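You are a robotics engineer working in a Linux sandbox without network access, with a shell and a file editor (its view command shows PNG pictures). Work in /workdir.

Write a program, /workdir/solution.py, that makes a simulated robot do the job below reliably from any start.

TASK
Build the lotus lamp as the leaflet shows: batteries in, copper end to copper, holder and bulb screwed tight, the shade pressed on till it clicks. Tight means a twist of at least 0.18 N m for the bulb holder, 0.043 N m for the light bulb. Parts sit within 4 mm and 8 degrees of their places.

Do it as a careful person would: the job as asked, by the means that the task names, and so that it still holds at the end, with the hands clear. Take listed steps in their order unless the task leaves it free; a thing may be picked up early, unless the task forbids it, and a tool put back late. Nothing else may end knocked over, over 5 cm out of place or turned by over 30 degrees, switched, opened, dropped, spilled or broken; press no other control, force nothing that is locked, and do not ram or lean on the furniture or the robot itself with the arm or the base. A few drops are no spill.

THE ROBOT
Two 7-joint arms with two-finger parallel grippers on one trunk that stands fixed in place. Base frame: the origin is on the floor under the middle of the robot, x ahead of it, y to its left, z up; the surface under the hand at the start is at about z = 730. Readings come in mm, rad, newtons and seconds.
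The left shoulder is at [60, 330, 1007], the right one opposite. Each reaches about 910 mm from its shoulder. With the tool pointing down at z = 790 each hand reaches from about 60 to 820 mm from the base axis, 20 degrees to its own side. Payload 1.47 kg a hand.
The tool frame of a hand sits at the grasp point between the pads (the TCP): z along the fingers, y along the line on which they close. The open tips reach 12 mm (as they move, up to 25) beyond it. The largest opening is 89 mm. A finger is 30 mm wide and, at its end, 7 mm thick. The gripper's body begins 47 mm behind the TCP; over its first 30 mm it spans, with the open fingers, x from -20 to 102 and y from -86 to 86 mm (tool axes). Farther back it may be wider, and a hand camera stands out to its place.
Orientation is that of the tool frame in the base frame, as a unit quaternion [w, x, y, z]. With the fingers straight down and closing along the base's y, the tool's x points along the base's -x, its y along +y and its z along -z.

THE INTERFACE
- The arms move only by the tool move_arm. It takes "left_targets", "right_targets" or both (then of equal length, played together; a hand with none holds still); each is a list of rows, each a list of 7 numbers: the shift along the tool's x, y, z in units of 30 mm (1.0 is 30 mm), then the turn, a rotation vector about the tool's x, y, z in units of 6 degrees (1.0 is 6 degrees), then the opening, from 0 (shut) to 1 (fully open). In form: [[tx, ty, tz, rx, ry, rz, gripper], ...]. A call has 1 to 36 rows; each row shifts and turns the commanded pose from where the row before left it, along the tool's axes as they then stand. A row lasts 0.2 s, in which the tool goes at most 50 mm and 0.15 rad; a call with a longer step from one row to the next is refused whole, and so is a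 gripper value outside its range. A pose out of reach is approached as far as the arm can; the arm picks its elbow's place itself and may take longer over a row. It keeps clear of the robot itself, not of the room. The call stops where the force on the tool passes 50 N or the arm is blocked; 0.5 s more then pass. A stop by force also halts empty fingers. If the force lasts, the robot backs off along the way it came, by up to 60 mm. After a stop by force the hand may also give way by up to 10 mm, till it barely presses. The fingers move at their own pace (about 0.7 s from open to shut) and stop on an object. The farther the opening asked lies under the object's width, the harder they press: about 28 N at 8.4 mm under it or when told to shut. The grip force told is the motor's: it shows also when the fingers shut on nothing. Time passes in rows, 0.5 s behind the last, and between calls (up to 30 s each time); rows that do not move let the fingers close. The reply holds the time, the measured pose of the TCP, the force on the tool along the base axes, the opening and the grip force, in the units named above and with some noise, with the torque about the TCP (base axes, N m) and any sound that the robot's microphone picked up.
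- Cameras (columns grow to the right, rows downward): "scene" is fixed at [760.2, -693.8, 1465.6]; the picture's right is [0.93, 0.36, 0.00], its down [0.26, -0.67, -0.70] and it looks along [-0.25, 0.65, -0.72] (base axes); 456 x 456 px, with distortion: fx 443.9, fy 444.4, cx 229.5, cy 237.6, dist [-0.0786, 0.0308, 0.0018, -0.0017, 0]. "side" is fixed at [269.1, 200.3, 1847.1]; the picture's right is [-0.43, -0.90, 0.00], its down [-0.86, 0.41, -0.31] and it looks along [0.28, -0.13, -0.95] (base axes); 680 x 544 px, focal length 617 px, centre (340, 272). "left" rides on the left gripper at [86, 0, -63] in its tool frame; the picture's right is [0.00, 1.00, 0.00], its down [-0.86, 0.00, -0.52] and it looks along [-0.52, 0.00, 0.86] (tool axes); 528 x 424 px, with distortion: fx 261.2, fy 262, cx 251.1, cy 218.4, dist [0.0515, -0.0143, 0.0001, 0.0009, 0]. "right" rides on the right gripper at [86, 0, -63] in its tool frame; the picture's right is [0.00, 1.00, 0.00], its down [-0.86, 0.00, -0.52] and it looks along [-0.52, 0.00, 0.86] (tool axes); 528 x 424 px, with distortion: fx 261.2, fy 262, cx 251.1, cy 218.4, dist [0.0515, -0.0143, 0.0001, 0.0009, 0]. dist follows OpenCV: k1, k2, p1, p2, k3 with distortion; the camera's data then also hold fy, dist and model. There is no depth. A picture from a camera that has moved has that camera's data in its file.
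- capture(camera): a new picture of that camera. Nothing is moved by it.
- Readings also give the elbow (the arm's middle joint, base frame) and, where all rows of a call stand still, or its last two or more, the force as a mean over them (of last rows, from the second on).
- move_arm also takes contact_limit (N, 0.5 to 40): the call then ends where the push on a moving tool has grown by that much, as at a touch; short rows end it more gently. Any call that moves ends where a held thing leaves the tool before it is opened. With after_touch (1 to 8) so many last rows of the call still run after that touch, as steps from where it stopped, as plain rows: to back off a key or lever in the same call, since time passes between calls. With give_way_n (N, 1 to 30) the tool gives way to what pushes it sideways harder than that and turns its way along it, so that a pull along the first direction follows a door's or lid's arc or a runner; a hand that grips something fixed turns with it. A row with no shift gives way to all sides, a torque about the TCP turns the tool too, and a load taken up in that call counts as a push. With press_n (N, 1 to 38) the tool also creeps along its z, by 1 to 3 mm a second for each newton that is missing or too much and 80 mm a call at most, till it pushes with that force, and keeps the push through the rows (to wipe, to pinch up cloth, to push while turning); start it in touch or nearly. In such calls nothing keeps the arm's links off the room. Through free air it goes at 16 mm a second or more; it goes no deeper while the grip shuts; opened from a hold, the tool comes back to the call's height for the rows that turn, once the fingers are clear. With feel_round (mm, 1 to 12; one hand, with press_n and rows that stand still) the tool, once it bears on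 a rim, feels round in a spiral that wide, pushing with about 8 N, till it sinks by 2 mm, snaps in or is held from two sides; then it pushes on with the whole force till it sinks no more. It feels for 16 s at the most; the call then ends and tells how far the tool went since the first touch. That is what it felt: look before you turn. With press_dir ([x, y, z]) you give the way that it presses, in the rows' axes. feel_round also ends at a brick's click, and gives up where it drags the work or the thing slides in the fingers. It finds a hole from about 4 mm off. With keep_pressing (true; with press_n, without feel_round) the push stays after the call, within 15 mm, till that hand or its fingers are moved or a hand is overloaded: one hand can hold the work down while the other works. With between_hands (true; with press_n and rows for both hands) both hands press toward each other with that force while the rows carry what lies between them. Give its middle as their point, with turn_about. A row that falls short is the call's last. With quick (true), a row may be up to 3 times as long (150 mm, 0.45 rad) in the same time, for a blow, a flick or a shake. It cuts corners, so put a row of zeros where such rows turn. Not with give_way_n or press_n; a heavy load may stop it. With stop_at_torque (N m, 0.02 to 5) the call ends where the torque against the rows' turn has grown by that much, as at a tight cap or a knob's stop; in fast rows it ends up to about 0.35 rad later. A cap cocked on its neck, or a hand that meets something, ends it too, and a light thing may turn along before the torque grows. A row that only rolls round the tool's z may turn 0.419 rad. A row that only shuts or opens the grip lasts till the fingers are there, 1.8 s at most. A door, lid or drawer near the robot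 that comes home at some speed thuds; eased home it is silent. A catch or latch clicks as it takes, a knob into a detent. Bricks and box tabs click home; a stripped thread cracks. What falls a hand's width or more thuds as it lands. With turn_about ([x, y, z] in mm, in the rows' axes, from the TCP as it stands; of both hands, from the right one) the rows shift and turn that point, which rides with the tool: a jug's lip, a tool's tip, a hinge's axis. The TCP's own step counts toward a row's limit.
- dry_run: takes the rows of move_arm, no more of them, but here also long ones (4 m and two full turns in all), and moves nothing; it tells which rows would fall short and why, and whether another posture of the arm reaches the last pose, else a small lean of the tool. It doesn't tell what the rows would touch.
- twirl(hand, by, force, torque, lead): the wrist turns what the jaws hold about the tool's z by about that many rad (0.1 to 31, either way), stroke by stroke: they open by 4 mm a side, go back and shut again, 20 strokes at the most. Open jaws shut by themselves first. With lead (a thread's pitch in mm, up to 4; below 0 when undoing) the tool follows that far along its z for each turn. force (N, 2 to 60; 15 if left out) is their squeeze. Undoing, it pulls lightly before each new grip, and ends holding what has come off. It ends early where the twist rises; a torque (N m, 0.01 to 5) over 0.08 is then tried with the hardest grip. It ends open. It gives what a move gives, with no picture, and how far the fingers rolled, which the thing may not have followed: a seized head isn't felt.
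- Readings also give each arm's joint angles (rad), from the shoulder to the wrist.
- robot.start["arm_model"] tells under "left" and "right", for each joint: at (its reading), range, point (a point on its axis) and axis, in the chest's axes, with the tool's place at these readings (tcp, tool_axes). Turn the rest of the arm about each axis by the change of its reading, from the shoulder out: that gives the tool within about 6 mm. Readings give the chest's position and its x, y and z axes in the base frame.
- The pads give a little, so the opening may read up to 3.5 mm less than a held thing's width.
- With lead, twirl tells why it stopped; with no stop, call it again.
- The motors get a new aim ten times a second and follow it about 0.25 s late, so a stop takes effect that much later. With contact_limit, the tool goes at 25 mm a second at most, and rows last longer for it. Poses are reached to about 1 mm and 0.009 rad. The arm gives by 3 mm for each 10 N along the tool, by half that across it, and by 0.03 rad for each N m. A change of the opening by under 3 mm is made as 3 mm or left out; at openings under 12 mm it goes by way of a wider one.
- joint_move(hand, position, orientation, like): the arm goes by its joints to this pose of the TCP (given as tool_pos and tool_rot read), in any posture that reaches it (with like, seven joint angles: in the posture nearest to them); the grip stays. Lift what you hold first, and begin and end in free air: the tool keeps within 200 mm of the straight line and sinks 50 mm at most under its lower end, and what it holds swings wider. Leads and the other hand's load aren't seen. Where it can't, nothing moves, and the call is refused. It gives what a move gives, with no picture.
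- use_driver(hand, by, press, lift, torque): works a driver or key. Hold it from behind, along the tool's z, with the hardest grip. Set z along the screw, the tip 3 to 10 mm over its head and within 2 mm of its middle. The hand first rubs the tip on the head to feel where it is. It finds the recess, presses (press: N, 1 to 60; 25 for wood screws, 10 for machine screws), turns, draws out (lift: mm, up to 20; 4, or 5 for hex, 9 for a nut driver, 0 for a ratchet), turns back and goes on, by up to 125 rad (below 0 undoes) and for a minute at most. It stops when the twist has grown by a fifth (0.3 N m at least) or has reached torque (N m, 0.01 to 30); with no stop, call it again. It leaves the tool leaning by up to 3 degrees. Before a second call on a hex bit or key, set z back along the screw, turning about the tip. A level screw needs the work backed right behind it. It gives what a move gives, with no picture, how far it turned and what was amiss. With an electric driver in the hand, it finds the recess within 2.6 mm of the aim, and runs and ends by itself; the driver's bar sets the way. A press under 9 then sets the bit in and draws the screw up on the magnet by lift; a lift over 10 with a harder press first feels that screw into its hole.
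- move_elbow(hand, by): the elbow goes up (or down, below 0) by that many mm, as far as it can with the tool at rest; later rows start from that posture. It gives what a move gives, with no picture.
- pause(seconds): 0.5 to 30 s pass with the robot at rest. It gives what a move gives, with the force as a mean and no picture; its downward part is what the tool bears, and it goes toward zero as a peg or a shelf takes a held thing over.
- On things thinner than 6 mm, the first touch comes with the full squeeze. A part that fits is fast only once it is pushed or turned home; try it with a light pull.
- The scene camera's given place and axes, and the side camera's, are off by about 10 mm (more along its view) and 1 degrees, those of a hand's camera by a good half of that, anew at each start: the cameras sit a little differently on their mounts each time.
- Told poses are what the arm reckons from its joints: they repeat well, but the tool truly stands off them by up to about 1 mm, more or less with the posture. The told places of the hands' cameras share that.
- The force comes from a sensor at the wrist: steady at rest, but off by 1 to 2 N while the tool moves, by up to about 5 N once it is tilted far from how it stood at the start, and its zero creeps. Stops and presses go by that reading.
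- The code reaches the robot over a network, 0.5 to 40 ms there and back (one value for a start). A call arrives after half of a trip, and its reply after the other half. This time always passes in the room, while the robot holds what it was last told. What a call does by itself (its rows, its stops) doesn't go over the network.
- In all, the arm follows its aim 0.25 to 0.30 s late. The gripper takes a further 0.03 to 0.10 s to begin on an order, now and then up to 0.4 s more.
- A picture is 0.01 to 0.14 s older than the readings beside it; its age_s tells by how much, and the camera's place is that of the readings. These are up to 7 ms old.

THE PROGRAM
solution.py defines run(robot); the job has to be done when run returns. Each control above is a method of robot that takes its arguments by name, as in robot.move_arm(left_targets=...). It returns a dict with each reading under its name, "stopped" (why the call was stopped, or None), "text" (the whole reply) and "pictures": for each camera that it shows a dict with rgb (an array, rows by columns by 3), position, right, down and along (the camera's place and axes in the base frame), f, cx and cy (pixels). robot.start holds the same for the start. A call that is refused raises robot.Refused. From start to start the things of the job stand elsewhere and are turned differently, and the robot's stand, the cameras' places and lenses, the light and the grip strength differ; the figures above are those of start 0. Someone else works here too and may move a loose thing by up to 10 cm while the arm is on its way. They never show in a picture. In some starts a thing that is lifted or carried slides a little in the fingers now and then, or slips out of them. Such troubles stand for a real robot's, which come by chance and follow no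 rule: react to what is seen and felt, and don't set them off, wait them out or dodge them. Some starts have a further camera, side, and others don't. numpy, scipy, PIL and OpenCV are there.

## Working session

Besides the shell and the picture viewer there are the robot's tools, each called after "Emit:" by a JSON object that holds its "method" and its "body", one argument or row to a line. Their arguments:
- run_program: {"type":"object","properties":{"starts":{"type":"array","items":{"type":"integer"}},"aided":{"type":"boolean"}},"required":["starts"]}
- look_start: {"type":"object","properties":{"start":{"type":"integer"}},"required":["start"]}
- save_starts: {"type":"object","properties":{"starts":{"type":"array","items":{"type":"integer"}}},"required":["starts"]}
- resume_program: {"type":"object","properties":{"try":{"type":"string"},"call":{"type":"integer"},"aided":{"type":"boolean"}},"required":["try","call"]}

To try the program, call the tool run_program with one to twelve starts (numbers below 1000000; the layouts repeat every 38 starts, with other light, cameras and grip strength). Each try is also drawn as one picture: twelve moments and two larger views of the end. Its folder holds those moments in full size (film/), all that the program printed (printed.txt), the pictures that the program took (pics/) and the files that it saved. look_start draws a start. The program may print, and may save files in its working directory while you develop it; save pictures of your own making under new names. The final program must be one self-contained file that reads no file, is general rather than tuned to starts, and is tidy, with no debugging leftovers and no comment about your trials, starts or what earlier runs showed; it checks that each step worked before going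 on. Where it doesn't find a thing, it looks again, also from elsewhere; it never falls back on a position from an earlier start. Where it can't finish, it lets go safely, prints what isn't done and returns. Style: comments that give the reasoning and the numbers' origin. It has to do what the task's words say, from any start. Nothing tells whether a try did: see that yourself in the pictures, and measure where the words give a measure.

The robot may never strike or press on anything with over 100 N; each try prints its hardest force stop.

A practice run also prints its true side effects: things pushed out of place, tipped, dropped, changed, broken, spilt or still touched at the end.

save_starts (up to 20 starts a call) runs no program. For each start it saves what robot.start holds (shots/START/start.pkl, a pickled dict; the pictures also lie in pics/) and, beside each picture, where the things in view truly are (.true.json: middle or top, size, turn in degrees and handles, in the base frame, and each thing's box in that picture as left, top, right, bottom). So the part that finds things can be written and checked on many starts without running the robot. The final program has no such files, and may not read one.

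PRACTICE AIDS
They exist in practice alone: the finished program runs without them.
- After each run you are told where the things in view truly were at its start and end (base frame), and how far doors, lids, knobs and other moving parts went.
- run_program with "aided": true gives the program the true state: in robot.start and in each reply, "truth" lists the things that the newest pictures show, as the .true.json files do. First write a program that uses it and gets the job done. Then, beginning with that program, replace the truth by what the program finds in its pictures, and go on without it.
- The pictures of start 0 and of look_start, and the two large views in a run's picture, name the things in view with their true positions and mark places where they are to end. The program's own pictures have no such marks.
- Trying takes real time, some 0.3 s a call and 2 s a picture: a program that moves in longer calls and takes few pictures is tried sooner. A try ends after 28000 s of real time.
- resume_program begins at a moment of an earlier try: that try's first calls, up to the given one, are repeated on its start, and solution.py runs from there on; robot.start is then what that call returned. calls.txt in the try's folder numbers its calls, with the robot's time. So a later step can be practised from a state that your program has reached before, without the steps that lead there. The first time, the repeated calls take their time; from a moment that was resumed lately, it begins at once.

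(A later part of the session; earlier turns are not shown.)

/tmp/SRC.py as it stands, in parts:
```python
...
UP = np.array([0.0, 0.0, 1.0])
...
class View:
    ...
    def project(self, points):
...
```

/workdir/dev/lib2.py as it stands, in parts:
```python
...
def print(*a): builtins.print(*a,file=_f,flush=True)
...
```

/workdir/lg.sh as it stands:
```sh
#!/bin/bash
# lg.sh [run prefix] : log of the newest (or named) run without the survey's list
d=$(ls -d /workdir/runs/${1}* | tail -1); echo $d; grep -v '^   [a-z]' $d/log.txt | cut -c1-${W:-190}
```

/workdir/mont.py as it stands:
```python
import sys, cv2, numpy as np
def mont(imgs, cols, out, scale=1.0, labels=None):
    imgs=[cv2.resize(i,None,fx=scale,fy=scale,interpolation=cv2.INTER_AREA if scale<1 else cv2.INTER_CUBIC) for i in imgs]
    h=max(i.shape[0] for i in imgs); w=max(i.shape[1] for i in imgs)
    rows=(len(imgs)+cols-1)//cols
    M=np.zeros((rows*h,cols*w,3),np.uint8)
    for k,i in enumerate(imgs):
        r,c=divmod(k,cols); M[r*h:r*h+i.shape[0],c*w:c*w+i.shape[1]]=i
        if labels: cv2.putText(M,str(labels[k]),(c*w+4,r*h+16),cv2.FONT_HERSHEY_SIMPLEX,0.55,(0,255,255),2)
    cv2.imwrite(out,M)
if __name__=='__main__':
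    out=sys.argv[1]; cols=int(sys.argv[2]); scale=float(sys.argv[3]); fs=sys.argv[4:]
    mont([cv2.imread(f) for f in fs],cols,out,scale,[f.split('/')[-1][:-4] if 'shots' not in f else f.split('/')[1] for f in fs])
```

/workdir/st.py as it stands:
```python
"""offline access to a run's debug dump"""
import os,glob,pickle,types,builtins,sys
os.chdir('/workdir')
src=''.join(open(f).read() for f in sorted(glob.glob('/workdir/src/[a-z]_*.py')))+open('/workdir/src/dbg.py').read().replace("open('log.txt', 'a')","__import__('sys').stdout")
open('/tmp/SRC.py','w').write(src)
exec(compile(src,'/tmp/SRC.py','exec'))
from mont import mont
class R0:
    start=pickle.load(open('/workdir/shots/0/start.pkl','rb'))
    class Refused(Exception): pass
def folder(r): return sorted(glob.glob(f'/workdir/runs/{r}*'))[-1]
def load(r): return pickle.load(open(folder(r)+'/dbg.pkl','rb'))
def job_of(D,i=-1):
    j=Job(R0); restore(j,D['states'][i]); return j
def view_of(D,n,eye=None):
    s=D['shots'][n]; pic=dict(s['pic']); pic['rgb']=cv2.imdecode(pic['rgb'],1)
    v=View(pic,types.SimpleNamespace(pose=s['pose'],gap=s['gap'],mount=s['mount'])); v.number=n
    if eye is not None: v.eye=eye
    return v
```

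```bash
cd /workdir && for s in 122 141 128 120 124 125 126 129 137 151; do echo "--- $s"; W=150 ./lg.sh 035_start$s | awk '/^== /{p=($0 ~ /leaf/)} p' | grep -v "lamp 0\|skew\|stand\|going\|down to\|ACCEPTED\|inspect\|other arm"; done | cut -c1-140
```

```text
--- 122
== the leaf pair at 70 mm at 358 s, call 215, real 717
    cost 40.3
    grasp left [555.5   -3.4  767.18] [ 0.29  0.58 -0.76] -83 in part [ 0.    7.96 32.04] [-0.   -0.64 -0.77]
    last look 0.9 [ 0.76 -0.13  0.59]
    touched 6.2
    then 5.0 [0.  0.5 0.6]
!! TROUBLE the fingers met something beside the leaf pair ['put_on:1653', 'bring:1661', 'fetch:1341', 'grip:1372']
== the leaf pair at 70 mm at 384 s, call 230, real 744
    cost 40.3
    grasp left [557.14  -2.6  766.81] [ 0.29  0.59 -0.76] -82 in part [-0.    7.96 32.04] [-0.   -0.64 -0.77]
    last look 0.9 [0.44 0.29 1.19]
    touched 5.4
    then 4.8 [-0.3  0.2  0.1]
    gap 0.0 23.1 [-0.2  0.  -0.7]
!! TROUBLE the fingers did not close on the leaf pair ['put_on:1653', 'bring:1661', 'fetch:1341', 'grip:1376']
== the leaf pair at 70 mm at 485 s, call 294, real 859
    cost 40.2
    grasp left [561.56   6.65 767.07] [ 0.27  0.59 -0.76] -82 in part [ 0.    7.96 32.04] [ 0.   -0.64 -0.77]
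    last look 0.06 [ 0.16 -1.11 -2.32]
!! TROUBLE the leaf pair has moved ['put_on:1653', 'bring:1661', 'fetch:1341', 'grip:1362']
== the leaf pair at 70 mm at 582 s, call 354, real 952
    cost 30.9
    grasp right [520.45 -50.23 766.46] [-0.62  0.21 -0.76] -51 in part [-8.3  -1.02 32.53] [ 0.64  0.08 -0.77]
    last look 0.81 [-0.32  0.09  1.06]
    gap 22.0 28.4 [-0.1 -0.2  0.3]
    in hand 0.71 [-3.52  0.11  0.54] [0.   0.67 0.1 ] 22.0
    FELT 146.2 [ -0.5  -0.2 -79.6]  [-2.5  0.8  0.3]
    SEAT leaf pair 0.78 [ 0.73 -0.48 -0.5 ] [-0.85 -0.14 -2.22]
== the leaf pair at 98 mm at 756 s, call 460, real 1173
    cost 32.0
    grasp right [695.64 -47.75 767.99] [-0.11  0.63 -0.77] -105 in part [-7.96  0.   32.04] [ 0.64 -0.   -0.77]
    last look 0.84 [-1.22 -0.62 -1.16]
    gap 22.0 27.9 [-0.2 -0.2  0.5]
    in hand 0.78 [-0.91  0.39  0.63] [-0.64 -0.51 -0.01] 22.0
    FELT 146.1 [ -0.1  -1.  -80.5]  [ 0.   0.  -0.1]
    SEAT leaf pair 0.75 [ 1.22 -0.38 -1.03] [0.28 0.06 0.46]
--- 141
== the leaf pair at 70 mm at 427 s, call 252, real 629
    cost 34.0
    grasp right [ 720.21 -149.83  767.67] [ 0.11  0.63 -0.77] -117 in part [-7.9   0.97 32.04] [ 0.64 -0.08 -0.77]
    last look 0.85 [-0.3   0.33  0.86]
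    gap 21.6 28.0 [0.1 0.2 1.3]
    in hand 0.78 [-0.16  0.01  0.09] [-1.81 -0.23  3.69] 21.6
    FELT 145.8 [ -1.4  -2.2 -80.2]  [ 0.   0.2 -0.1]
    SEAT leaf pair 0.85 [ 0.37 -0.2  -0.2 ] [-0.7   0.34  5.59]
    grasp right [534.64  19.16 831.73] [-0.37  0.54 -0.76] -92 in part [ 0.   -7.96 32.04] [ 0.    0.64 -0.77]
    last look 0.88 [-0.37 -0.06  0.56]
    touched 5.9
    then 4.8 [1.  0.2 0.8]
    gap 7.7 27.7 [ 0.6 -5.6  8.9]
!! TROUBLE the fingers did not close on the leaf pair ['put_on:1655', 'check_seat:1763', 'set_right:1774', 'grip:1376']
== the leaf pair at 70 mm at 517 s, call 290, real 762
    grasp left [531.35  25.58 972.79] [-0.  0. -1.] 1 -6
    gap 7.7
    lifted [  0.    0.  -12.5] [531.4  26.7 986.2]
    SEAT leaf pair 0.88 [-0.3  -0.53 -0.54] [ 0.47 -0.08  6.85]
    grasp left [538.25 113.61 831.52] [-0.56 -0.31 -0.77] 53 in part [ 7.9  -0.97 32.04] [-0.64  0.08 -0.77]
    last look 0.66 [-0.02 -0.59  1.14]
    gap 21.6 28.0 [-0.4  0.1 -0.4]
    SEAT leaf pair 0.79 [ 0.52 -0.17  0.36] [ 0.53 -0.28 -0.45]
== the leaf pair at 98 mm at 698 s, call 407, real 975
== the leaf pair at 98 mm at 708 s, call 413, real 985
    grasp left [531.76 109.52 961.78] [-0.  0. -1.] 4 11
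    gap 7.7
    lifted [ -0.5   0.3 -12.9] [532.3 110.2 975.9]
    cost 42.4
    grasp right [ 816.14 -103.84  767.29] [ 0.31  0.57 -0.76] -136 in part [-7.96  0.   32.04] [ 0.64 -0.   -0.77]
    last look 0.83 [-0.27  0.45  0.85]
    gap 22.1 27.8 [-0.4  0.   0.3]
    in hand 0.79 [-1.12  0.25  0.3 ] [-0.11 -0.26  0.19] 22.1
    SEAT leaf pair 0.81 [-0.14 -0.48  0.62] [-0.27  0.18 -0.4 ]
--- 128
== the leaf pair at 70 mm at 394 s, call 249, real 535
    cost 32.6
    grasp right [ 650.56 -126.66  767.38] [-0.02  0.64 -0.77] -110 in part [-7.96 -0.   32.04] [ 0.64 -0.   -0.77]
    last look 0.78 [1.26 0.37 0.96]
    gap 22.0 28.0 [ 0.   0.7 -0.2]
!! TROUBLE the hand cannot reach the lamp with the leaf pair ['put_on:1653', 'bring:1669']
== the leaf pair at 70 mm at 416 s, call 263, real 556
    cost 32.6
    grasp right [ 652.04 -127.21  767.84] [-0.02  0.64 -0.77] -110 in part [-7.96  0.   32.04] [ 0.64 -0.   -0.77]
    last look 0.8 [0.57 0.01 0.1 ]
    gap 22.0 28.0 [-0.1  0.8 -0.4]
!! TROUBLE the hand cannot reach the lamp with the leaf pair ['put_on:1653', 'bring:1669']
== the leaf pair at 70 mm at 514 s, call 333, real 651
    cost 32.6
    grasp right [ 653.11 -126.92  767.66] [-0.01  0.64 -0.77] -109 in part [-7.96  0.   32.04] [ 0.64 -0.   -0.77]
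    last look 0.82 [0.77 0.23 0.68]
    gap 22.0 27.9 [-0.1  0.5  0.1]
    in hand 0.77 [-1.43 -0.19  0.8 ] [-0.15 -0.11  0.9 ] 22.0
    SEAT leaf pair 0.82 [ 0.02 -0.37 -0.45] [ 0.67  0.14 -0.33]
== the leaf pair at 98 mm at 686 s, call 446, real 843
    cost 56.1
    grasp right [ 775.07 -121.99  765.3 ] [ 0.16  0.09 -0.98] -2 in part [ 1.64  0.2  31.7 ] [ 0.34  0.04 -0.94]
    last look 0.85 [-0.22  0.51  0.16]
    gap 21.7 27.8 [ 0.1  0.  -0.1]
    in hand 0.79 [ 0.12 -0.49  1.35] [0.92 0.31 0.15] 21.7
    SEAT leaf pair 0.84 [-0.47 -0.46 -0.81] [-0.52 -0.13 -0.85]
--- 120
== the leaf pair at 70 mm at 354 s, call 210, real 527
    cost 40.1
    grasp right [650.84 -70.62 766.73] [ 0.08  0.64 -0.77] -123 in part [-8.56 -0.   32.76] [ 0.64 -0.   -0.77]
    last look 0.81 [-0.94  0.22  0.31]
    gap 21.8 27.7 [1.2 0.2 0.9]
    in hand 0.8 [-1.24  0.26  0.45] [-1.34 -0.08 -0.16] 21.8
    FELT 146.4 [  0.   -0.9 -80.3]  [-0.1  0.1  0.2]
    SEAT leaf pair 0.84 [-0.22  0.41  0.15] [ 0.77 -0.06  0.51]
== the leaf pair at 98 mm at 466 s, call 270, real 680
    cost 74.0
    grasp right [772.51 -31.5  766.11] [ 0.3   0.25 -0.92] 0 in part [ 0.    7.96 32.04] [-0.   -0.64 -0.77]
    last look 0.84 [-0.03 -0.37  0.06]
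    touched 6.8
    then 5.0 [1.  0.7 1.4]
    gap 21.8 27.9 [2.1 0.2 2.3]
    in hand 0.84 [ 2.75 -0.24  0.32] [ 0.3  -1.78 -0.32] 21.8
    SEAT leaf pair 0.83 [-0.38  0.36 -0.67] [ 0.11 -0.77 -0.76]
--- 124
== the leaf pair at 70 mm at 314 s, call 201, real 466
    cost 34.7
    grasp left [640.57  38.55 767.8 ] [ 0.05 -0.64 -0.77] 122 in part [ 7.9  -0.97 32.04] [-0.64  0.08 -0.77]
    last look 0.87 [-0.14 -0.19  0.53]
    gap 21.6 27.7 [0.4 0.1 0.2]
    in hand 0.81 [-0.27 -0.02 -0.08] [-0.39 -0.58 -0.19] 21.6
    SEAT leaf pair 0.87 [-0.08  0.02  0.36] [-0.67  0.38  0.66]
== the leaf pair at 98 mm at 423 s, call 278, real 587
    cost 62.9
    grasp right [751.26 -29.27 768.4 ] [ 0.31  0.15 -0.94] 1 in part [-0.14 -1.13 33.11] [-0.04 -0.34 -0.94]
    last look 0.91 [-0.36 -0.03  0.17]
    gap 21.6 27.8 [ 0.4 -0.4  3.3]
    in hand 0.88 [-1.55 -0.19  1.22] [-0.1  -0.87  1.18] 21.6
    FELT 147.6 [ -1.7  -1.5 -79.2]  [-0.4  0.1 -0.2]
    SEAT leaf pair 0.83 [0.64 0.51 0.34] [ 0.05 -0.69 10.34]
    grasp right [478.18 140.26 860.43] [ 0.45 -0.45 -0.77] 86 in part [ 7.96  0.   32.04] [-0.64 -0.   -0.77]
    last look 0.82 [-0.    0.63 -1.23]
    gap 22.0 28.0 [0.5 0.7 1. ]
    SEAT leaf pair 0.78 [ 1.14  0.01 -0.31] [ 0.5  -0.16 -0.42]
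--- 125
== the leaf pair at 70 mm at 323 s, call 205, real 455
    cost 30.8
    grasp right [ 725.42 -226.99  767.28] [-0.01  0.64 -0.76] -99 in part [-7.96  0.   32.04] [ 0.64 -0.   -0.77]
    last look 0.85 [0.39 0.01 0.14]
    gap 22.1 27.8 [ 0.3 -0.2 -0.3]
    in hand 0.84 [-0.75 -0.18  0.64] [-0.75  0.12  0.21] 22.1
    SEAT leaf pair 0.81 [ 0.39 -0.31 -0.74] [ 1.03 -0.19 -0.4 ]
== the leaf pair at 98 mm at 419 s, call 262, real 568
    cost 36.3
    grasp right [ 591.78 -301.6   762.75] [-0.    0.02 -1.  ] -5 in part [ 0.   0.  27.9] [-0. -0. -1.]
    last look 0.88 [-0.24 -0.1   0.24]
    gap 22.1 28.2 [0.8 0.1 0.5]
    in hand 0.41 [-1.58  0.02  1.67] [-0.3   6.74 -0.3 ] 22.1
    SEAT leaf pair 0.79 [-0.28 -0.62 -0.47] [-0.02 -0.19 -4.29]
    grasp right [487.99  55.01 859.56] [-0.3   0.57 -0.77] -104 in part [-7.9  -0.97 32.04] [ 0.64  0.08 -0.77]
    last look 0.81 [0.71 0.48 0.37]
    gap 21.6 28.0 [ 0.6 -0.4  0.2]
    SEAT leaf pair 0.78 [ 0.68 -0.31 -0.83] [ 0.28 -0.22 -0.71]
--- 126
== the leaf pair at 70 mm at 372 s, call 218, real 559
    cost 33.7
    grasp left [601.22 -12.18 767.77] [-0.09 -0.64 -0.77] 116 in part [ 7.9  -0.97 32.04] [-0.64  0.08 -0.77]
    last look 0.84 [-0.29 -0.22  0.74]
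    gap 21.6 27.9 [-0.3 -0.5  1.2]
    in hand 0.85 [-1.2  -0.27  0.19] [ 0.05 -0.37  0.1 ] 21.6
    FELT 147.7 [ -0.2   0.3 -79.4]  [0.2 0.5 0.1]
    SEAT leaf pair 0.84 [-0.06  0.03  0.52] [ 0.29 -0.01  0.28]
== the leaf pair at 98 mm at 496 s, call 305, real 709
    cost 50.9
    grasp right [722.11 -52.74 766.77] [ 0.25 -0.28 -0.93] 125 in part [-1.09  8.85 33.19] [ 0.08 -0.64 -0.77]
    last look 0.84 [0.65 0.66 0.23]
    touched 3.5
    then 2.6 [-1.1 -0.3  3.5]
    gap 21.2 27.6 [-0.5 -0.7  3.3]
    in hand 0.88 [-0.64  0.19  0.38] [-1.41 -1.96 -2.53] 20.7
    SEAT leaf pair 0.86 [-0.64 -0.49  0.3 ] [ 0.58  0.68 -0.64]
--- 129
== the leaf pair at 70 mm at 324 s, call 203, real 470
    cost 28.8
    grasp right [ 604.72 -165.63  768.08] [-0.06 -0.64 -0.77] 69 in part [ 7.9  -0.97 32.04] [-0.64  0.08 -0.77]
    last look 0.84 [ 0.85  0.25 -0.64]
    gap 21.5 27.9 [ 0.2  0.  -0.1]
    in hand 0.68 [-1.44  0.07 -0.24] [ 0.31 -0.21 -0.71] 21.5
    SEAT leaf pair 0.8 [-0.48  0.15  0.17] [-0.79  1.12  0.42]
== the leaf pair at 98 mm at 416 s, call 260, real 585
    cost 31.0
    grasp right [ 704.59 -175.95  767.91] [ 0.18 -0.62 -0.76] 95 in part [ 7.96  0.   32.04] [-0.64  0.   -0.77]
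    last look 0.76 [ 0.46  0.38 -0.39]
    gap 22.0 27.8 [0.3 0.  0.2]
    in hand 0.78 [-1.4   0.31  1.43] [1.42 0.01 0.13] 22.0
    SEAT leaf pair 0.75 [ 0.25 -0.58 -0.1 ] [-0.31 -0.   -2.72]
--- 137
== the leaf pair at 70 mm at 410 s, call 260, real 554
    cost 35.0
    grasp right [662.82 -27.13 767.42] [ 0.05  0.63 -0.77] -123 in part [-7.9   0.97 32.04] [ 0.64 -0.08 -0.77]
    last look 0.86 [-0.23 -0.09 -0.19]
    gap 21.7 28.5 [ 0.1 -0.4  1.4]
    in hand 0.7 [-2.77 -0.05  0.51] [-1.54  0.   -0.19] 21.7
    SEAT leaf pair 0.89 [-0.12 -0.02 -0.27] [0.4  0.08 0.33]
== the leaf pair at 98 mm at 492 s, call 316, real 655
    cost 42.2
    grasp right [763.2  -56.04 767.54] [ 0.47 -0.44 -0.76] 115 in part [ 7.9   0.97 32.04] [-0.64 -0.08 -0.77]
    last look 0.83 [-0.33 -0.14 -0.22]
    gap 21.7 27.6 [ 1.3  0.6 -1.4]
    in hand 0.75 [-1.56  0.09  0.84] [ 0.49 -0.12  0.45] 21.7
    SEAT leaf pair 0.85 [-0.14  0.22 -0.74] [-0.65 -0.12  0.1 ]
--- 151
== the leaf pair at 70 mm at 343 s, call 204, real 486
    cost 29.1
    grasp right [ 646.09 -181.5   767.29] [ 0.05 -0.64 -0.76] 80 in part [ 7.96 -0.   32.04] [-0.64  0.   -0.77]
    last look 0.74 [ 0.31  0.29 -0.57]
    gap 22.0 27.4 [ 0.4 -0.6  0.1]
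    in hand 0.82 [-2.43 -0.01  1.15] [-0.32 -0.14 -0.48] 22.0
    FELT 144.7 [ -0.1  -0.2 -80.4]  [-2.4 -1.1  0.6]
    SEAT leaf pair 0.66 [-0.26 -0.6  -0.62] [-0.12  0.21  1.84]
== the leaf pair at 98 mm at 436 s, call 259, real 616
    cost 71.6
    grasp right [ 774.72 -158.3   764.34] [ 0.11  0.09 -0.99] -3 in part [ 0.    3.07 32.31] [-0.   -0.5  -0.87]
    last look 0.89 [ 0.26 -0.27 -0.13]
    touched 4.7
    then 3.6 [1.8 0.1 1. ]
    gap 22.0 27.4 [ 1.4 -0.2  2.3]
    in hand 0.79 [0.66 0.19 0.5 ] [ 0.19  1.69 -0.78] 22.0
    FELT 147.6 [ -1.5   2.5 -80.2]  [ 0.1  0.  -0.2]
    FELT 97.8 [  2.2  -2.4 -40. ] and): it sank and bears again, or is held from two side [0.1 0.  1.1]
    SEAT leaf pair 0.82 [-0.51 -0.65  0.19] [0.74 1.16 0.99]
```

```bash
cd /workdir && cat src/d_fit.py
```

```text
# ---------------------------------------------------------------- shapes and their fit to pictures

def spaced(line, step):
    """Points about a step apart along a broken line, and the line's direction at each."""
    points, ways = [], []
    for a, b in zip(line[:-1], line[1:]):
        count = max(1, round(np.linalg.norm(b - a) / step))
        points.append(a + (np.arange(count)[:, None] + 0.5) / count * (b - a))
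        ways.append(np.tile(unit(b - a), (count, 1)))
    return np.vstack(points), np.vstack(ways)


def circle(radius, height, step):
    angles = np.linspace(0, 2 * np.pi, int(np.clip(2 * np.pi * radius / step, 12, 90)) + 1)
    return np.c_[radius * np.cos(angles), radius * np.sin(angles), np.full(len(angles), height)]


def box_edges(low, high):
    """Rows of point and the normals of the two faces that meet there, along the edges of a box."""
    box, rows = np.array([low, high], float), []
    for axis, i, j in itertools.product(range(3), (0, 1), (0, 1)):
        first, second = (axis + 1) % 3, (axis + 2) % 3
        ends = box.copy()
        ends[:, first], ends[:, second] = box[i, first], box[j, second]
        rows += [[point, (2 * i - 1) * np.eye(3)[first], (2 * j - 1) * np.eye(3)[second]]
                 for point in spaced(ends, 2.5)[0]]
    return np.array(rows)


class Shape:
    """A body turned about z from a profile of (radius, height), with what stands out from it.

    rings are its sharp round edges; petal is half the rim of one of its fold petals;
    blocks are boxes on it, each there four times, mirrored in x and y.
    """

    def __init__(self, profile, rings, petal=(), fold=1, blocks=()):
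        self.profile, self.petal, self.fold = np.array(profile, float), np.array(petal, float), fold
        self.middle = np.array([0, 0, self.profile[[0, -1], 1].mean()])
        wall, ways = spaced(self.profile, 2.0)
        slopes = np.arctan2(-ways[:, 0], ways[:, 1])
        # At a rounded outer corner the outline stays while the normal sweeps from one wall to the next.
        legs = np.diff(self.profile, axis=0)
        legs = np.arctan2(-legs[:, 0], legs[:, 1])
        for corner, before, after in zip(self.profile[1:], legs, legs[1:]):
            if tuple(corner) not in rings:
                sweep = np.arange(before, after, 0.08)[1:]
                wall, slopes = np.vstack([wall, np.tile(corner, (len(sweep), 1))]), np.r_[slopes, sweep]
        self.wall = np.c_[wall, np.cos(slopes), np.sin(slopes)]
        self.blocks = [np.sort(np.array(block) * [x, y, 1], axis=0)
                       for block in blocks for x in (1, -1) for y in (1, -1)]
        self.creases = np.vstack([np.zeros((0, 3, 3))] + [box_edges(*block) for block in self.blocks])
        lines = [self.petal * [1, side, 1] @ turn(UP * 360 * k / fold).T
                 for k in range(fold) for side in (1, -1) if len(petal)]
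        lines += [circle(*ring, 2.0) for ring in rings]
        self.points, self.ways = (np.vstack(column) for column in zip(*(spaced(line, 3.0) for line in lines)))

    def surface(self):
        """Points about 3 mm apart all over the shape."""
        skin = np.vstack([[0, self.profile[0, 1]], self.profile, [0, self.profile[-1, 1]]])
        points = [circle(radius, height, 3.0) for radius, height in np.vstack([spaced(skin, 3.0)[0], self.profile])]
        points += [self.creases[:, 0]]
        if len(self.petal):
            rim = spaced(np.vstack([[10, 5, 3], self.petal]), 3.0)[0]       # petals spring from low on the hub
            # Across its width a petal is cupped, by 0.27 of its half width.
            blade = np.array([(x, y * t, z - 0.27 * y * (1 - t * t))
                              for x, y, z in rim for t in np.linspace(-1, 1, int(y / 1.5) + 2)])
            points += [blade @ turn(UP * 360 * k / self.fold).T for k in range(self.fold)]
        return np.vstack(points)

    def edges(self, eye):
        """The edge points that an eye sees, and for each the direction across the edge."""
        radius, height, out, up = self.wall.T
        cosine = (radius * out - up * (eye[2] - height)) / np.maximum(out * np.hypot(*eye[:2]), 1e-6)
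        grazed = abs(cosine) < 1
        angle = np.arctan2(eye[1], eye[0]) + np.r_[np.arccos(cosine[grazed]), -np.arccos(cosine[grazed])]
        radius, height, out, up = np.tile(self.wall[grazed], (2, 1)).T
        facing = (self.creases[:, 1:] * (eye - self.creases[:, :1])).sum(2) > 0
        outline = self.creases[facing[:, 0] != facing[:, 1]]
        sharp = np.vstack([self.points, outline[:, 0]])
        ways = np.vstack([self.ways, np.cross(outline[:, 1], outline[:, 2])])
        points = np.vstack([np.c_[radius * np.cos(angle), radius * np.sin(angle), height], sharp])
        normals = np.vstack([np.c_[out * np.cos(angle), out * np.sin(angle), up], unit(np.cross(ways, sharp - eye))])
        sight = points[:, None] + unit(eye - points)[:, None] * np.array([[1, 2, 4, 7, 11, 16, 22, 30]]).T
        body = np.interp(sight[..., 2] + 0.02, self.profile[:, 1], self.profile[:, 0], 0, 0)
        seen = (np.hypot(sight[..., 0], sight[..., 1]) > body - 0.25).all(1)
        for low, high in self.blocks:
            seen &= ~((sight > low + 0.05) & (sight < high - 0.05)).all(2).any(1)
        return points[seen], normals[seen]


class Lines:
    """Straight edges, each given by its ends, which can be fitted like a shape."""

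    def __init__(self, ends, step):
        self.points, self.ways = (np.vstack(column) for column in zip(*(spaced(pair, step) for pair in ends)))
        self.middle = self.points.mean(0)

    def edges(self, eye):
        return self.points, unit(np.cross(self.ways, self.points - eye))


def find_edges(shape, frame, views, reach):
    """Looks up to reach mm across each edge of the shape for an edge in the pictures.

    Returns rows of point, normal, offset of the edge found, its weight (0 to 1) and the pixel size.
    """
    steps = np.linspace(-1, 1, 25)
    rows = [np.zeros((0, 9))]
    for view in views:
        points, normals = shape.edges(carry(inverse(frame), view.eye))
        points, normals = carry(frame, points), normals @ frame[:3, :3].T
        clear = view.shows(points)
        points, normals = points[clear], normals[clear]
        if not len(points):
            continue
        pixel = np.linalg.norm(points - view.eye, axis=1) / view.focal[0]
        span = np.maximum(reach, 1.5 * pixel)
        line = points[:, None] + normals[:, None] * (span[:, None] * steps)[..., None]
        half = (normals * 0.7 * pixel[:, None])[:, None]
        rise = np.linalg.norm(view.sample(view.tones, line + half) - view.sample(view.tones, line - half), axis=2)
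        peak = np.zeros_like(rise)
        peak[:, 1:-1] = (rise[:, 1:-1] >= rise[:, :-2]) & (rise[:, 1:-1] > rise[:, 2:])
        each, best = np.arange(len(rise)), np.clip(np.argmax(peak * np.sqrt(rise) * np.exp(-steps ** 2), 1), 1, 23)
        before, top, after = (rise[each, best + k] for k in (-1, 0, 1))
        between = np.clip(0.5 * (before - after) / np.minimum(before - 2 * top + after, -1e-6), -0.5, 0.5)
        # Grain makes steps of about 0.03 in the tones; from 0.18 on an edge is beyond doubt.
        weight = np.clip((top - 0.03) / 0.15, 0, 1) * peak[each, best]
        rows.append(np.c_[points, normals, (steps[best] + between / 12) * span, weight, pixel])
    return np.vstack(rows)


def agreement(shape, frame, views):
    """The share of the shape's edges, 0 to 1, that the pictures show within a pixel of their place."""
    rows = find_edges(shape, frame, views, 0)
    return (rows[:, 7] * np.exp(-0.5 * (rows[:, 6] / rows[:, 8]) ** 2)).sum() / max(len(rows), 30)


def fit(shape, guess, views, reach=4.0, slack=(20, 20, 20, 20, 20, 20), axes=np.eye(3)):
    """Moves the shape from the guess till its edges lie on those of the pictures.

    slack tells how far the guess may be wrong: mm along the axes, then degrees about them.
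    """
    both = np.kron(np.eye(2), axes)
    stiffness = both @ np.diag(np.r_[slack[:3], np.radians(slack[3:])] ** -2.0) @ both.T
    frame = guess
    for span in reach * np.array([1, 1, 0.7, 0.7, 0.5, 0.35, 0.25, 0.2]):
        rows = find_edges(shape, frame, views, span)
        centre = carry(frame, shape.middle)
        slopes = np.c_[rows[:, 3:6], np.cross(rows[:, :3] - centre, rows[:, 3:6])]
        offset, weight, pixel = rows[:, 6:].T
        strayed = np.r_[centre - carry(guess, shape.middle), np.radians(turn_vector(frame[:3, :3] @ guess[:3, :3].T))]
        change = np.zeros(6)
        for narrowing in (2, 3, 4, 5):
            misfit = (offset - slopes @ change) * narrowing / np.maximum(span, 2 * pixel)
            trust = weight / (1 + misfit ** 2) / (2 * pixel) ** 2
            change = np.linalg.solve(slopes.T @ (slopes * trust[:, None]) + stiffness,
                                     slopes.T @ (trust * offset) - stiffness @ strayed)
        frame = pose(centre + change[:3], turn(np.degrees(change[3:]))) @ shifted(frame, -centre)
    return frame


# ---------------------------------------------------------------- how a camera sits on its hand

# The outline of an open finger as the camera sees it, in the tool frame: its end, the pad's end and far side, its back.
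FINGER = np.array([[(15, 47, 10.4), (15, 50.5, 10.4)], [(10, 44.5, 10.8), (-10, 44.5, 10.8)],
                   [(-14.6, 44.5, 6), (-14.6, 44.5, -20)], [(15, 51.8, 8), (15, 51.8, -2)]])
FINGERS = Lines(np.concatenate([FINGER, FINGER * [1, -1, 1]]), 1.0)


def small_move(six):
    """The pose of a shift in mm and a rotation vector in degrees."""
    return pose(six[:3], turn(six[3:]))


def shared_marks(views):
    """Marks that show in two pictures: for each, the pictures' numbers and the rays in their cameras' axes."""
    sift, matcher = cv2.SIFT_create(contrastThreshold=0.015), cv2.BFMatcher()
    found = []
    for number, view in enumerate(views):
        marks, looks = sift.detectAndCompute(cv2.cvtColor(view.rgb, cv2.COLOR_RGB2GRAY), None)
        if len(marks) > 10:
            # OpenCV's SIFT reports its marks a quarter of a pixel too far right and down.
            found.append((number, view.rays(np.array([mark.pt for mark in marks]) - 0.25), looks))
    pairs = [((a[0], b[0]), (a[1][best.queryIdx], b[1][best.trainIdx]))
             for a, b in itertools.combinations(found, 2)
             for best, second in matcher.knnMatch(a[2], b[2], 2)
             if best.distance < 0.7 * second.distance
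             and a[1][best.queryIdx] @ b[1][best.trainIdx] < 0.9999]    # the fingers never move in the picture
    if len(pairs) < 60:
        raise Trouble("the pictures show too little to check the camera")
    return (np.array(column) for column in zip(*pairs))


def calibrate(views):
    """How the camera truly sits on the hand, and the places of the marks that it has seen twice.

    With the right mount the two rays to a mark meet. That tells its turn; the fingers tell its place.
    """
    numbers, rays = shared_marks(views)
    # The given errors of the mount, then those of the arm's pose for each picture.
    spread = np.vstack([[6, 6, 9, 0.6, 0.6, 0.6]] + [[0.6, 0.6, 0.6, 0.1, 0.1, 0.1]] * len(views))

    def lines(errors):
        mount, *strays = errors.reshape(-1, 6) * spread
        cameras = np.array([view.told @ small_move(mount + stray) for view, stray in zip(views, strays)])[numbers]
        return cameras[..., :3, 3], (cameras[..., :3, :3] @ rays[..., None])[..., 0]

    def misses(errors):
        eyes, ways = lines(errors)
        normals = np.cross(unit(eyes[:, 1] - eyes[:, 0])[:, None], ways)
        return views[0].focal[0] * (normals[:, 0] * ways[:, 1]).sum(1) / np.linalg.norm(normals, axis=(1, 2))

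    def residuals(errors, pixels):
        off = misses(errors) / pixels
        return np.r_[np.sign(off) * np.sqrt(np.log1p(off ** 2)), errors]      # false pairs count little

    errors = np.zeros(spread.size)
    for pixels in (5, 2, 0.8, 0.35):
        errors = least_squares(residuals, errors, args=(pixels,), max_nfev=25).x
    mounts = []
    for view in views:
        view.correct(errors[:6] * spread[0])
        view.clear[:] = 1
        seen = fit(FINGERS, view.hand, [view], 5.0, (5, 5, 5, 0.1, 0.1, 0.1), view.hand[:3, :3])
        mount = inverse(view.told) @ view.hand @ inverse(seen) @ pose(view.eye, view.axes)
        mounts.append(np.r_[mount[:3, 3], turn_vector(mount[:3, :3])])

    eyes, ways = lines(errors)
    across = np.cross(ways[:, 0], ways[:, 1])
    square = np.maximum((across ** 2).sum(1), 1e-9)
    depth = (np.cross(eyes[:, 1] - eyes[:, 0], ways[:, 1]) * across).sum(1) / square
    sure = (abs(misses(errors)) < 0.5) & (square > 0.02) & (depth > 0)
    say("  mounts sd", np.std(mounts, axis=0), "marks", errors[:6] * spread[0], sure.sum())  # DBG
    return np.median(mounts, axis=0), (eyes[:, 0] + ways[:, 0] * depth[:, None])[sure]
```

```bash
cd /workdir && W=170 ./lg.sh 035_start137 | sed -n '/the light bulb at/,$p' | head -50;  W=170 ./lg.sh 035_start122 | sed -n '/the light bulb at/,$p' | head -120
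```

```text
== the light bulb at 236 mm at 1143 s, call 709, real 2016
    inspect 0.83 [429.62  69.26 741.25] [0.64 0.77 0.04] [2.49 1.5  1.96]
    other arm None None
!! TROUBLE there is no way to grip the light bulb ['put_on:1653', 'bring:1661', 'fetch:1339']
== the light bulb at 236 mm at 1156 s, call 717, real 2041
    lamp 0.71 [484.39 145.52 730.01] 67.1 [-0.12 -0.67]
  stand [484.39 145.52 730.01] 67 -> [484.39 145.52 730.  ] 67
    lamp 0.72 [484.14 145.93 730.01] 67.1 [-0.25  0.41]
    skew [ 0.25 -0.94 -0.85]
    inspect 0.29 [419.52  62.23 746.75] [0.88 0.46 0.09] [  1.13   1.8  -14.13]
!! TROUBLE the light bulb is not where it was seen ['put_on:1653', 'bring:1661', 'fetch:1326', 'inspect:1306']
== the light bulb at 236 mm at 1251 s, call 773, real 2139
    lamp 0.7 [484.63 145.84 730.  ] 67.1 [ 0.49 -0.09]
  stand [484.63 145.84 730.  ] 67 -> [484.63 145.84 730.  ] 67
    lamp 0.73 [484.17 145.98 730.  ] 67.1 [-0.46  0.14]
    skew [ 0.24 -1.04 -1.05]
    inspect 0.4 [437.34  71.38 748.74] [ 0.25 -0.7   0.67] [-5.85  0.18  8.83]
!! TROUBLE the light bulb is not where it was seen ['put_on:1653', 'bring:1661', 'fetch:1326', 'inspect:1306']
== the light bulb at 236 mm at 1339 s, call 829, real 2238
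    lamp 0.7 [484.39 145.44 730.  ] 67.1 [ 0.22 -0.54]
  stand [484.39 145.44 730.  ] 67 -> [484.39 145.44 730.  ] 67
    lamp 0.71 [484.07 145.65 730.  ] 67.1 [-0.33  0.21]
    skew [ 0.18 -0.78 -0.89]
    inspect 0.38 [438.73  66.   740.94] [-0.15  0.99  0.04] [ 2.87  7.9  -9.15]
!! TROUBLE the light bulb is not where it was seen ['put_on:1653', 'bring:1661', 'fetch:1326', 'inspect:1306']
end 1427 s, call 885, real 2335
== the light bulb at 236 mm at 1324 s, call 788, real 2826
    inspect 0.47 [ 393.37 -227.07  756.56] [0.25 0.45 0.86] [-1.07 -0.1   8.73]
    cost 3.9
    grasp right [ 399.25 -216.56  776.61] [-0.25 -0.45 -0.86] 2 in part [ 0.  -0.  45.9] [-0. -0. -1.]
    last look 0.3 [-0.13  0.19 -0.02]
!! TROUBLE the light bulb has moved ['put_on:1653', 'bring:1661', 'fetch:1341', 'grip:1362']
== the light bulb at 236 mm at 1336 s, call 797, real 2838
    lamp 0.69 [437.67  86.6  729.99] -126.3 [ 0.27 -1.3 ]
  stand [437.67  86.6  729.99] -126 -> [437.67  86.6  730.  ] -126
    lamp 0.66 [437.87  87.39 729.99] -126.6 [0.2  0.79]
    skew [ 0.21 -2.88 -0.62]
    inspect 0.76 [ 378.77 -236.54  741.12] [-0.96  0.29 -0.03] [-1.25  0.6  -0.57]
    cost 25.9
    grasp right [ 372.36 -235.03  761.41] [ 0.03  0.01 -1.  ] 146 in part [ 15.68 -13.16  28.5 ] [-0.77  0.64 -0.  ]
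    last look 0.77 [-0.3  -0.14 -0.17]
    gap 22.4 28.0 [-0.8  0.1 -0.1]
    lamp 0.66 [437.67  87.67 729.99] -126.7 [-0.2   0.28]
    in hand 0.72 [ 1.77 -0.14 -0.03] [ 0.56 -3.17  0.88] 22.4
    going to 237 True 241.9 [-2.5  0.1  1.1]
    lamp 0.67 [437.82  87.7  729.99] -126.6 [-0.05  0.31]
    down to 241.9 beside [-1.11  0.66]
    SEAT light bulb 0.64 [ 1.07  0.22 -0.77] [ 0.73  0.15 -0.02]
== tightening the light bulb at 1438 s, call 873, real 2930
    lamp 0.64 [437.63  87.21 729.99] -126.6 [-0.23 -0.17]
    twirl [ 436.9   86.7 1014.8] stops so far: 1, the hardest at 50 N | fingers rolled: 9.634 | strokes: 5
    twirl [ 436.8   86.6 1013.3] stops so far: 1, the hardest at 50 N | fingers rolled: 2.496 | strokes: 4 | stopped: the twist at the wrist rose to the torque asked for
    SEAT light bulb 0.73 [-0.37 -0.07  1.04] [-0.04  0.78  0.02]
== the shade at 236 mm at 1509 s, call 882, real 3124
    inspect 0.58 [ 418.89 -322.36  749.48] [ 0.07 -1.    0.07] [-1.43  1.94  0.31]
    cost 9.1
    grasp right [ 419.8  -319.27  763.74] [-0.07 -0.08 -0.99] -88 in part [ 4.95 13.61 29.5 ] [-0.34 -0.94 -0.  ]
    last look 0.5 [-0.3  -1.16 -0.69]
    gap 44.1 28.0 [-0.8  0.1 -0.3]
    lamp 0.67 [437.68  87.21 729.99] -126.8 [-0.19 -0.18]
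    in hand 0.4 [-0.62  0.25 -1.08] [ 0.14 -5.6   0.46] 44.1
    going to 237 True 282.0 [ 0.  -0.4  0.2]
    FELT 276.5 [-2.3  1.  -5.6]  [ 2.7 -4.5  8.6]
    lamp 0.56 [436.09  87.65 729.99] -126.7 [-1.78  0.26]
    down to 276.5 beside [-0.4   0.59]
    lamp 0.68 [437.78  87.64 729.99] -126.6 [ 1.69 -0.01]
    in hand 0.37 [ 0.03  0.16 -0.81] [-0.6  -5.45 -1.8 ] 43.8
    going to 237 True 277.6 [ 0.  -0.4  0.3]
    FELT 275.6 [ 0.6 -1.3 -2. ]  [ 1.8 -4.   6.1]
    lamp 0.67 [437.68  88.   729.99] -126.2 [-0.1   0.36]
    down to 275.6 beside [-0.21 -1.6 ]
    lamp 0.67 [438.19  87.55 729.99] -126.2 [ 0.41 -0.09]
    in hand 0.34 [ 0.18  0.19 -0.83] [-0.36 -5.76 -1.27] 43.8
    ACCEPTED
    going to 237 True 278.2 [-0.4 -0.5  0.3]
    FELT 276.8 [ 0.   0.2 -1.4]  [ 2.9 -4.2  8.3]
    lamp 0.63 [436.91  87.91 729.99] -126.0 [-0.87  0.27]
    down to 276.8 beside [-0.56 -0.05]
    lamp 0.67 [438.2   87.66 729.99] -126.1 [0.42 0.02]
    in hand 0.35 [-0.87  0.46 -1.12] [-0.7   0.36 -0.14] 43.8
    ACCEPTED
    going to 237 True 276.3 [ 0.  -0.4  0.3]
    FELT 273.9 [ 0.1 -3.5 -2.4]  [-0.4 -4.8  6.7]
    lamp 0.67 [438.18  88.1  729.99] -126.1 [0.4  0.46]
    down to 273.9 beside [-0.36 -3.74]
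    lamp 0.67 [438.04  87.57 729.99] -126.0 [ 0.26 -0.08]
    in hand 0.42 [ 1.29 -0.2   0.7 ] [-0.64 -6.27 -1.82] 43.8
    ACCEPTED
    going to 237 True 280.9 [-0.1 -0.7  0.5]
    FELT 275.3 [ 0.6 -7.6 -5.7]  [-0.3 -1.3  6.4]
    lamp 0.67 [438.27  87.8  729.99] -126.0 [0.49 0.16]
    down to 275.3 beside [ 0.38 -7.36]
!! TROUBLE the shade does not go onto the lamp ['put_on:1653', 'bring:1681']
== the shade at 236 mm at 1662 s, call 947, real 3695
    lamp 0.68 [438.43  87.11 729.98] -125.9 [ 0.65 -0.54]
  stand [438.43  87.11 729.98] -126 -> [438.43  87.11 730.  ] -126
    lamp 0.68 [438.49  87.55 729.98] -126.1 [0.06 0.45]
    skew [-0.19 -2.21  0.04]
    inspect 0.55 [ 416.84 -323.01  749.25] [ 0.1  -0.99  0.04] [-1.35  1.38  0.12]
    cost 8.7
    grasp right [ 416.14 -320.6   761.82] [ 0.04 -0.03 -1.  ] -86 in part [ 6.33 10.97 29.5 ] [-0.5  -0.87 -0.  ]
    last look 0.47 [-0.52 -0.33 -0.21]
    gap 43.0 28.1 [-1.1  0.  -0.1]
    lamp 0.68 [438.45  87.73 729.98] -125.9 [-0.03  0.18]
    in hand 0.51 [3.95 0.41 1.9 ] [  0.3  -10.02   1.47] 43.0
    ACCEPTED
    going to 237 True 286.1 [ 0.1  0.7 -1.1]
    FELT 285.1 [-0.4  0.9 -1.1]  [1.  5.3 5.7]
    lamp 0.66 [437.88  86.03 729.98] -126.1 [-0.61 -1.52]
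    down to 285.1 beside [0.58 2.6 ]
    lamp 0.67 [438.17  87.53 729.98] -125.9 [0.29 1.49]
    in hand 0.52 [ 0.69  0.19 -0.76] [-0.75 -5.87 -2.16] 43.0
    ACCEPTED
    going to 237 True 282.6 [ 0.1 -0.2  1. ]
    FELT 251.7 [  2.3   1.1 -31.1] and): it sank and bears again, or is held from two side [ 0.4 -0.8  1.6]
    lamp 0.66 [438.52  87.57 729.98] -125.8 [0.35 0.04]
    down to 251.7 beside [3.4 1.1]
    lamp 0.67 [438.38  87.35 729.98] -125.7 [ 0.21 -0.18]
    in hand 0.77 [ 0.63 -0.6   0.21] [ -2.77 -12.69 -16.11] 43.0
    ACCEPTED
    going to 242 True 261.7 [-1.1 -1.7  0.1]
    FELT 249.8 [ -0.2  -0.7 -11.7] and): it sank and bears again, or is held from two side [-0.5 -0.4  1.8]
    lamp 0.66 [438.29  87.29 729.98] -127.0 [ 0.12 -0.24]
    down to 249.8 beside [-0.8  -2.36]
!! TROUBLE the hand cannot reach the lamp with the shade ['put_on:1653', 'bring:1669']
end 1840 s, call 1051, real 4059
```

```bash
cd /workdir && for r in runs/035*; do echo -n "${r: -3} "; grep -h "lowered" $r/log.txt | tr '\n' ' '; grep -c "passed its limit" $r/log.txt; done; cat crops.py sv.py lg.sh
```

```text
120     lowered 0.8 [-0.1 -0.2  2.6] roll -15     lowered 1.0 [-2.5  0.1  1.6] roll -12 1
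121     lowered 0.4 [ 0.3 -1.   0.7] roll -19     lowered 3.6 [0.4 0.2 0.2] roll -12 0
122     lowered 0.2 [-0.6  1.1  3.2] roll -15     lowered 0.4 [-2.3  1.5  3.7] roll -14 1
124     lowered 0.0 [-0.1  0.1  1.8] roll -17     lowered 0.9 [-1.1  0.5  2.6] roll -20 1
125     lowered 0.3 [ 0.  -1.1  2.9] roll -13     lowered 2.5 [1.7 2.1 1.7] roll -15 0
126     lowered 0.3 [-0.5  0.7  1.5] roll -19     lowered -0.0 [ 0.1 -0.1 -0.5] roll -16 0
128     lowered 0.2 [-0.1  0.4  3.4] roll -22     lowered 1.9 [-0.4  2.   4.4] roll -15     lowered 1.5 [-2.5  0.3  4.6] roll -13 0
129     lowered 0.1 [-1.3  0.6  3.3] roll -19     lowered 0.7 [ 0.  -2.2  2.1] roll -12 0
137     lowered 0.0 [-0.4  0.5  3. ] roll -19     lowered 2.4 [-0.6  0.1  1.4] roll -22 0
139     lowered 0.4 [-1.4 -0.8  3.6] roll -15     lowered 1.3 [0.8 0.  1.3] roll -19 0
141     lowered 1.2 [-1.8  0.8  3.7] roll -13     lowered 2.6 [-0.2 -1.3  0.2] roll -12 0
151     lowered 1.0 [0.6 0.  1.3] roll -15     lowered -0.3 [-0.1 -0.6  1.5] roll 14 0
import sys,glob,pickle,cv2
from mont import mont
D=pickle.load(open(sorted(glob.glob(f'/workdir/runs/{sys.argv[1]}*'))[-1]+'/dbg.pkl','rb'))
C=D['crops']; print(len(C)); a=int(sys.argv[2]) if len(sys.argv)>2 else 0; b=int(sys.argv[3]) if len(sys.argv)>3 else a+40
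mont([cv2.imdecode(c,1) for c in C[a:b or None]],min(8,len(C[a:b or None])),'/workdir/v.png')
"""offline survey of saved picture sets -> tmp/sv/<run>.pkl"""
from st import *
import st
def survey_of(S):
    j=Job(R0); it=iter(S)
    def look(arm):
        s=next(it); arm.pose,arm.gap=s['pose'],s['gap']; return View(s['pic'],arm)
    for a in j.arms:
        a.rest=lambda *x:None; a.move=lambda *x,**k:None; a.look=(lambda a=a:look(a))
    j.survey()
    for a in j.arms: a.pose=a.pose_at(np.array([-15-7*a.sign,-26,0,122,0,84,0])); a.command=a.pose; a.elbow=a.forearm(a.pose)[-1]
    snap(j,'survey',21); return _s[-1]
_s=st._states
if __name__=='__main__':
    os.makedirs('tmp/sv',exist_ok=True); st.say=lambda *a:None
    for r in sys.argv[1:]:
        f=folder(r)
        if os.path.exists(f+'/dbg.pkl'):
            S=load(r)['shots'][:16]
            for s in S: s['pic']['rgb']=cv2.imdecode(s['pic']['rgb'],1)
        else: S=pickle.load(open(f+'/shots.pkl','rb'))[:16]
        t0=time.time(); s=survey_of(S); n=int(f.split('start')[1])
        pickle.dump(s,open(f'tmp/sv/{n%38:02d}.pkl','wb')); print(r,n%38,len(s['loose']),'%.0f s'%(time.time()-t0),flush=True)
#!/bin/bash
# lg.sh [run prefix] : log of the newest (or named) run without the survey's list
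d=$(ls -d /workdir/runs/${1}* | tail -1); echo $d; grep -v '^   [a-z]' $d/log.txt | cut -c1-${W:-190}
```

```bash
cd /workdir && cat > crops.py <<'E'
import sys,glob,pickle,cv2
from mont import mont
D=pickle.load(open(sorted(glob.glob(f'/workdir/runs/{sys.argv[1]}*'))[-1]+'/dbg.pkl','rb'))
C=D['crops']; print(len(C)); a=int(sys.argv[2]) if len(sys.argv)>2 else 0; b=int(sys.argv[3]) if len(sys.argv)>3 else a+40
mont([cv2.imdecode(c,1) for c in C[a:b or None]],min(8,len(C[a:b or None])),'/workdir/'+(sys.argv[4] if len(sys.argv)>4 else 'v.png'))
E
python crops.py 035_start122 -56 -16 v.png; python crops.py 035_start137 -8 0 v1.png
```

```text
215
164
```

View /workdir/v.png

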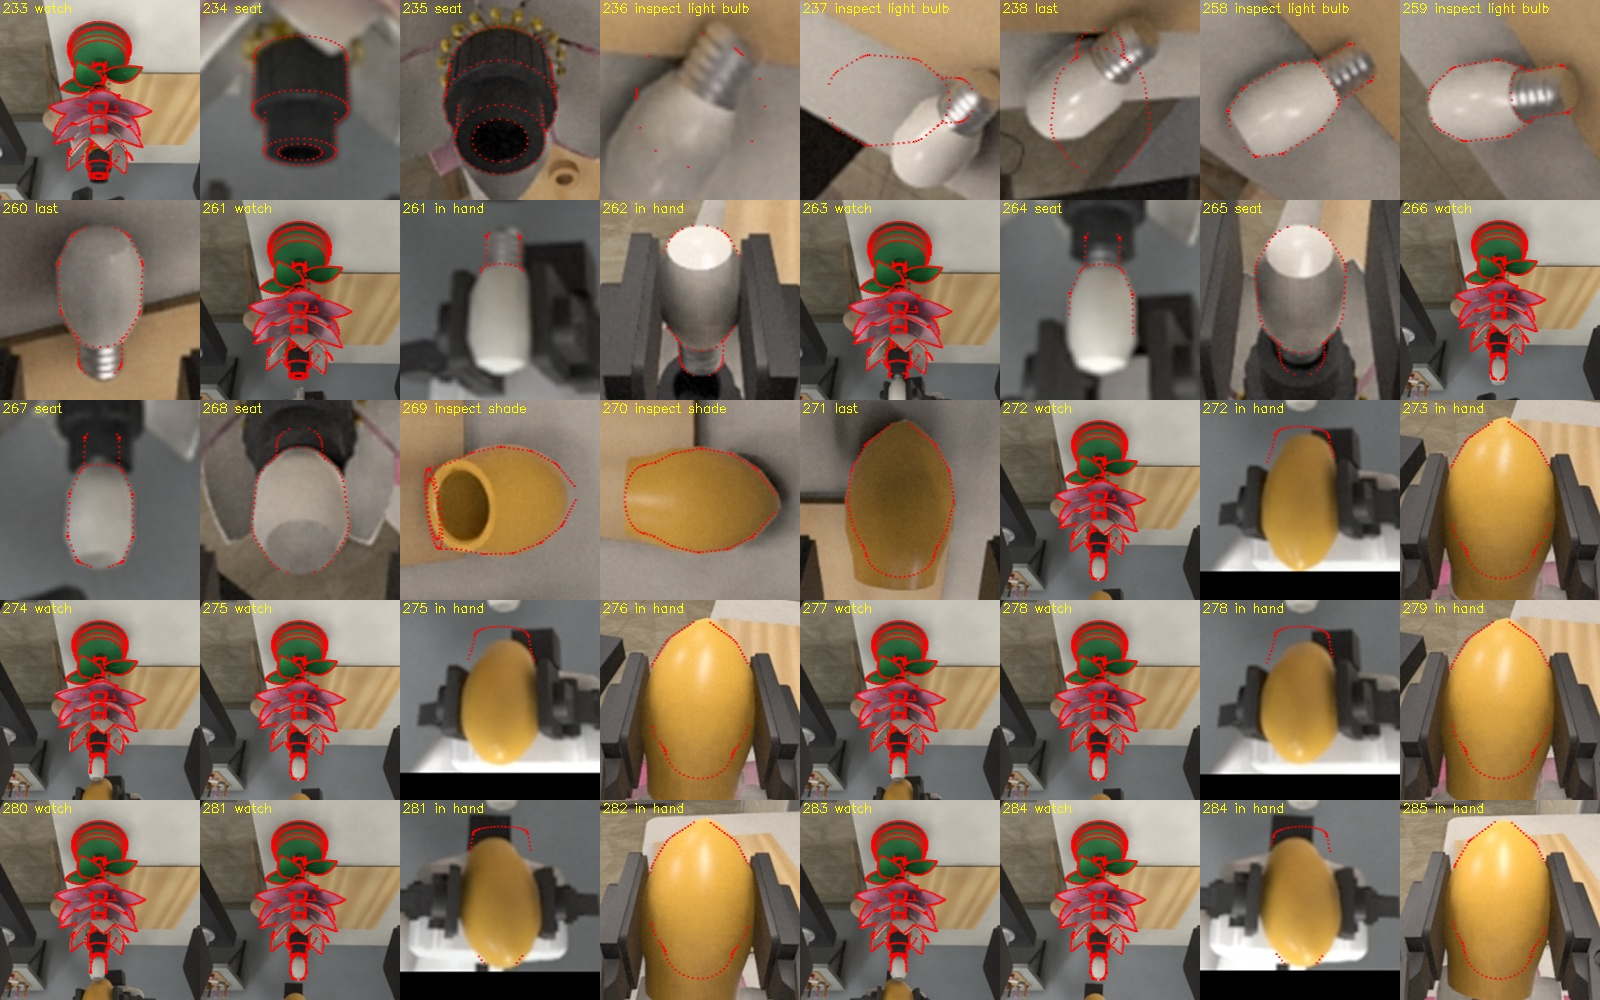

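View /workdir/v1.png

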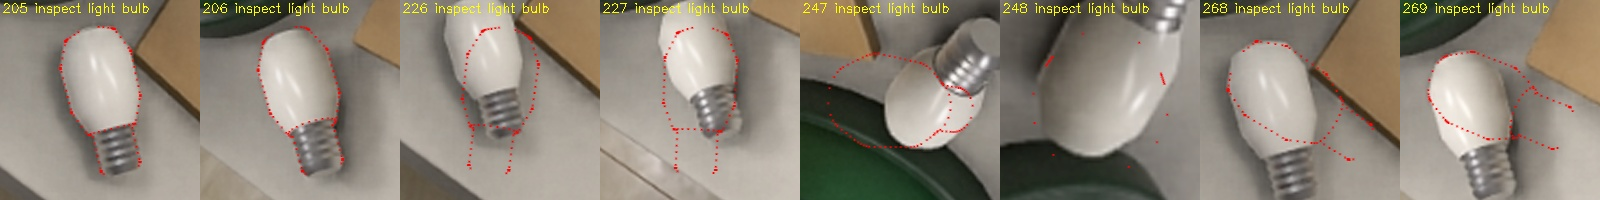

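```bash
cd /workdir && cat > t33.py <<'E'
from st import *
def crop(v,c,R,n=400):
    uv=v.project(c); h=R/np.linalg.norm(v.eye-c)*v.focal[0]; S=n/2/h
    M=np.array([[S,0,n/2-S*uv[0]],[0,S,n/2-S*uv[1]]]); return (255*(cv2.warpAffine(v.rgb[...,::-1].copy(),M,(n,n),flags=cv2.INTER_CUBIC)/255.)**.7).astype(np.uint8),M
if __name__=='__main__':
    ims=[]
    for r in ('035_start120','035_start129'):
        D=load(r); s=D['states'][0]; f=np.array(s['lamp'])
        fs=[x for x in D['fits'] if x[0] in('foot','seat')][:3]
        for n in range(19,23): ims.append(crop(view_of(D,n),f[:3,3]+UP*18,72)[0])
    mont(ims,4,'v.png')
E
python t33.py
```

```text
(no output)
```

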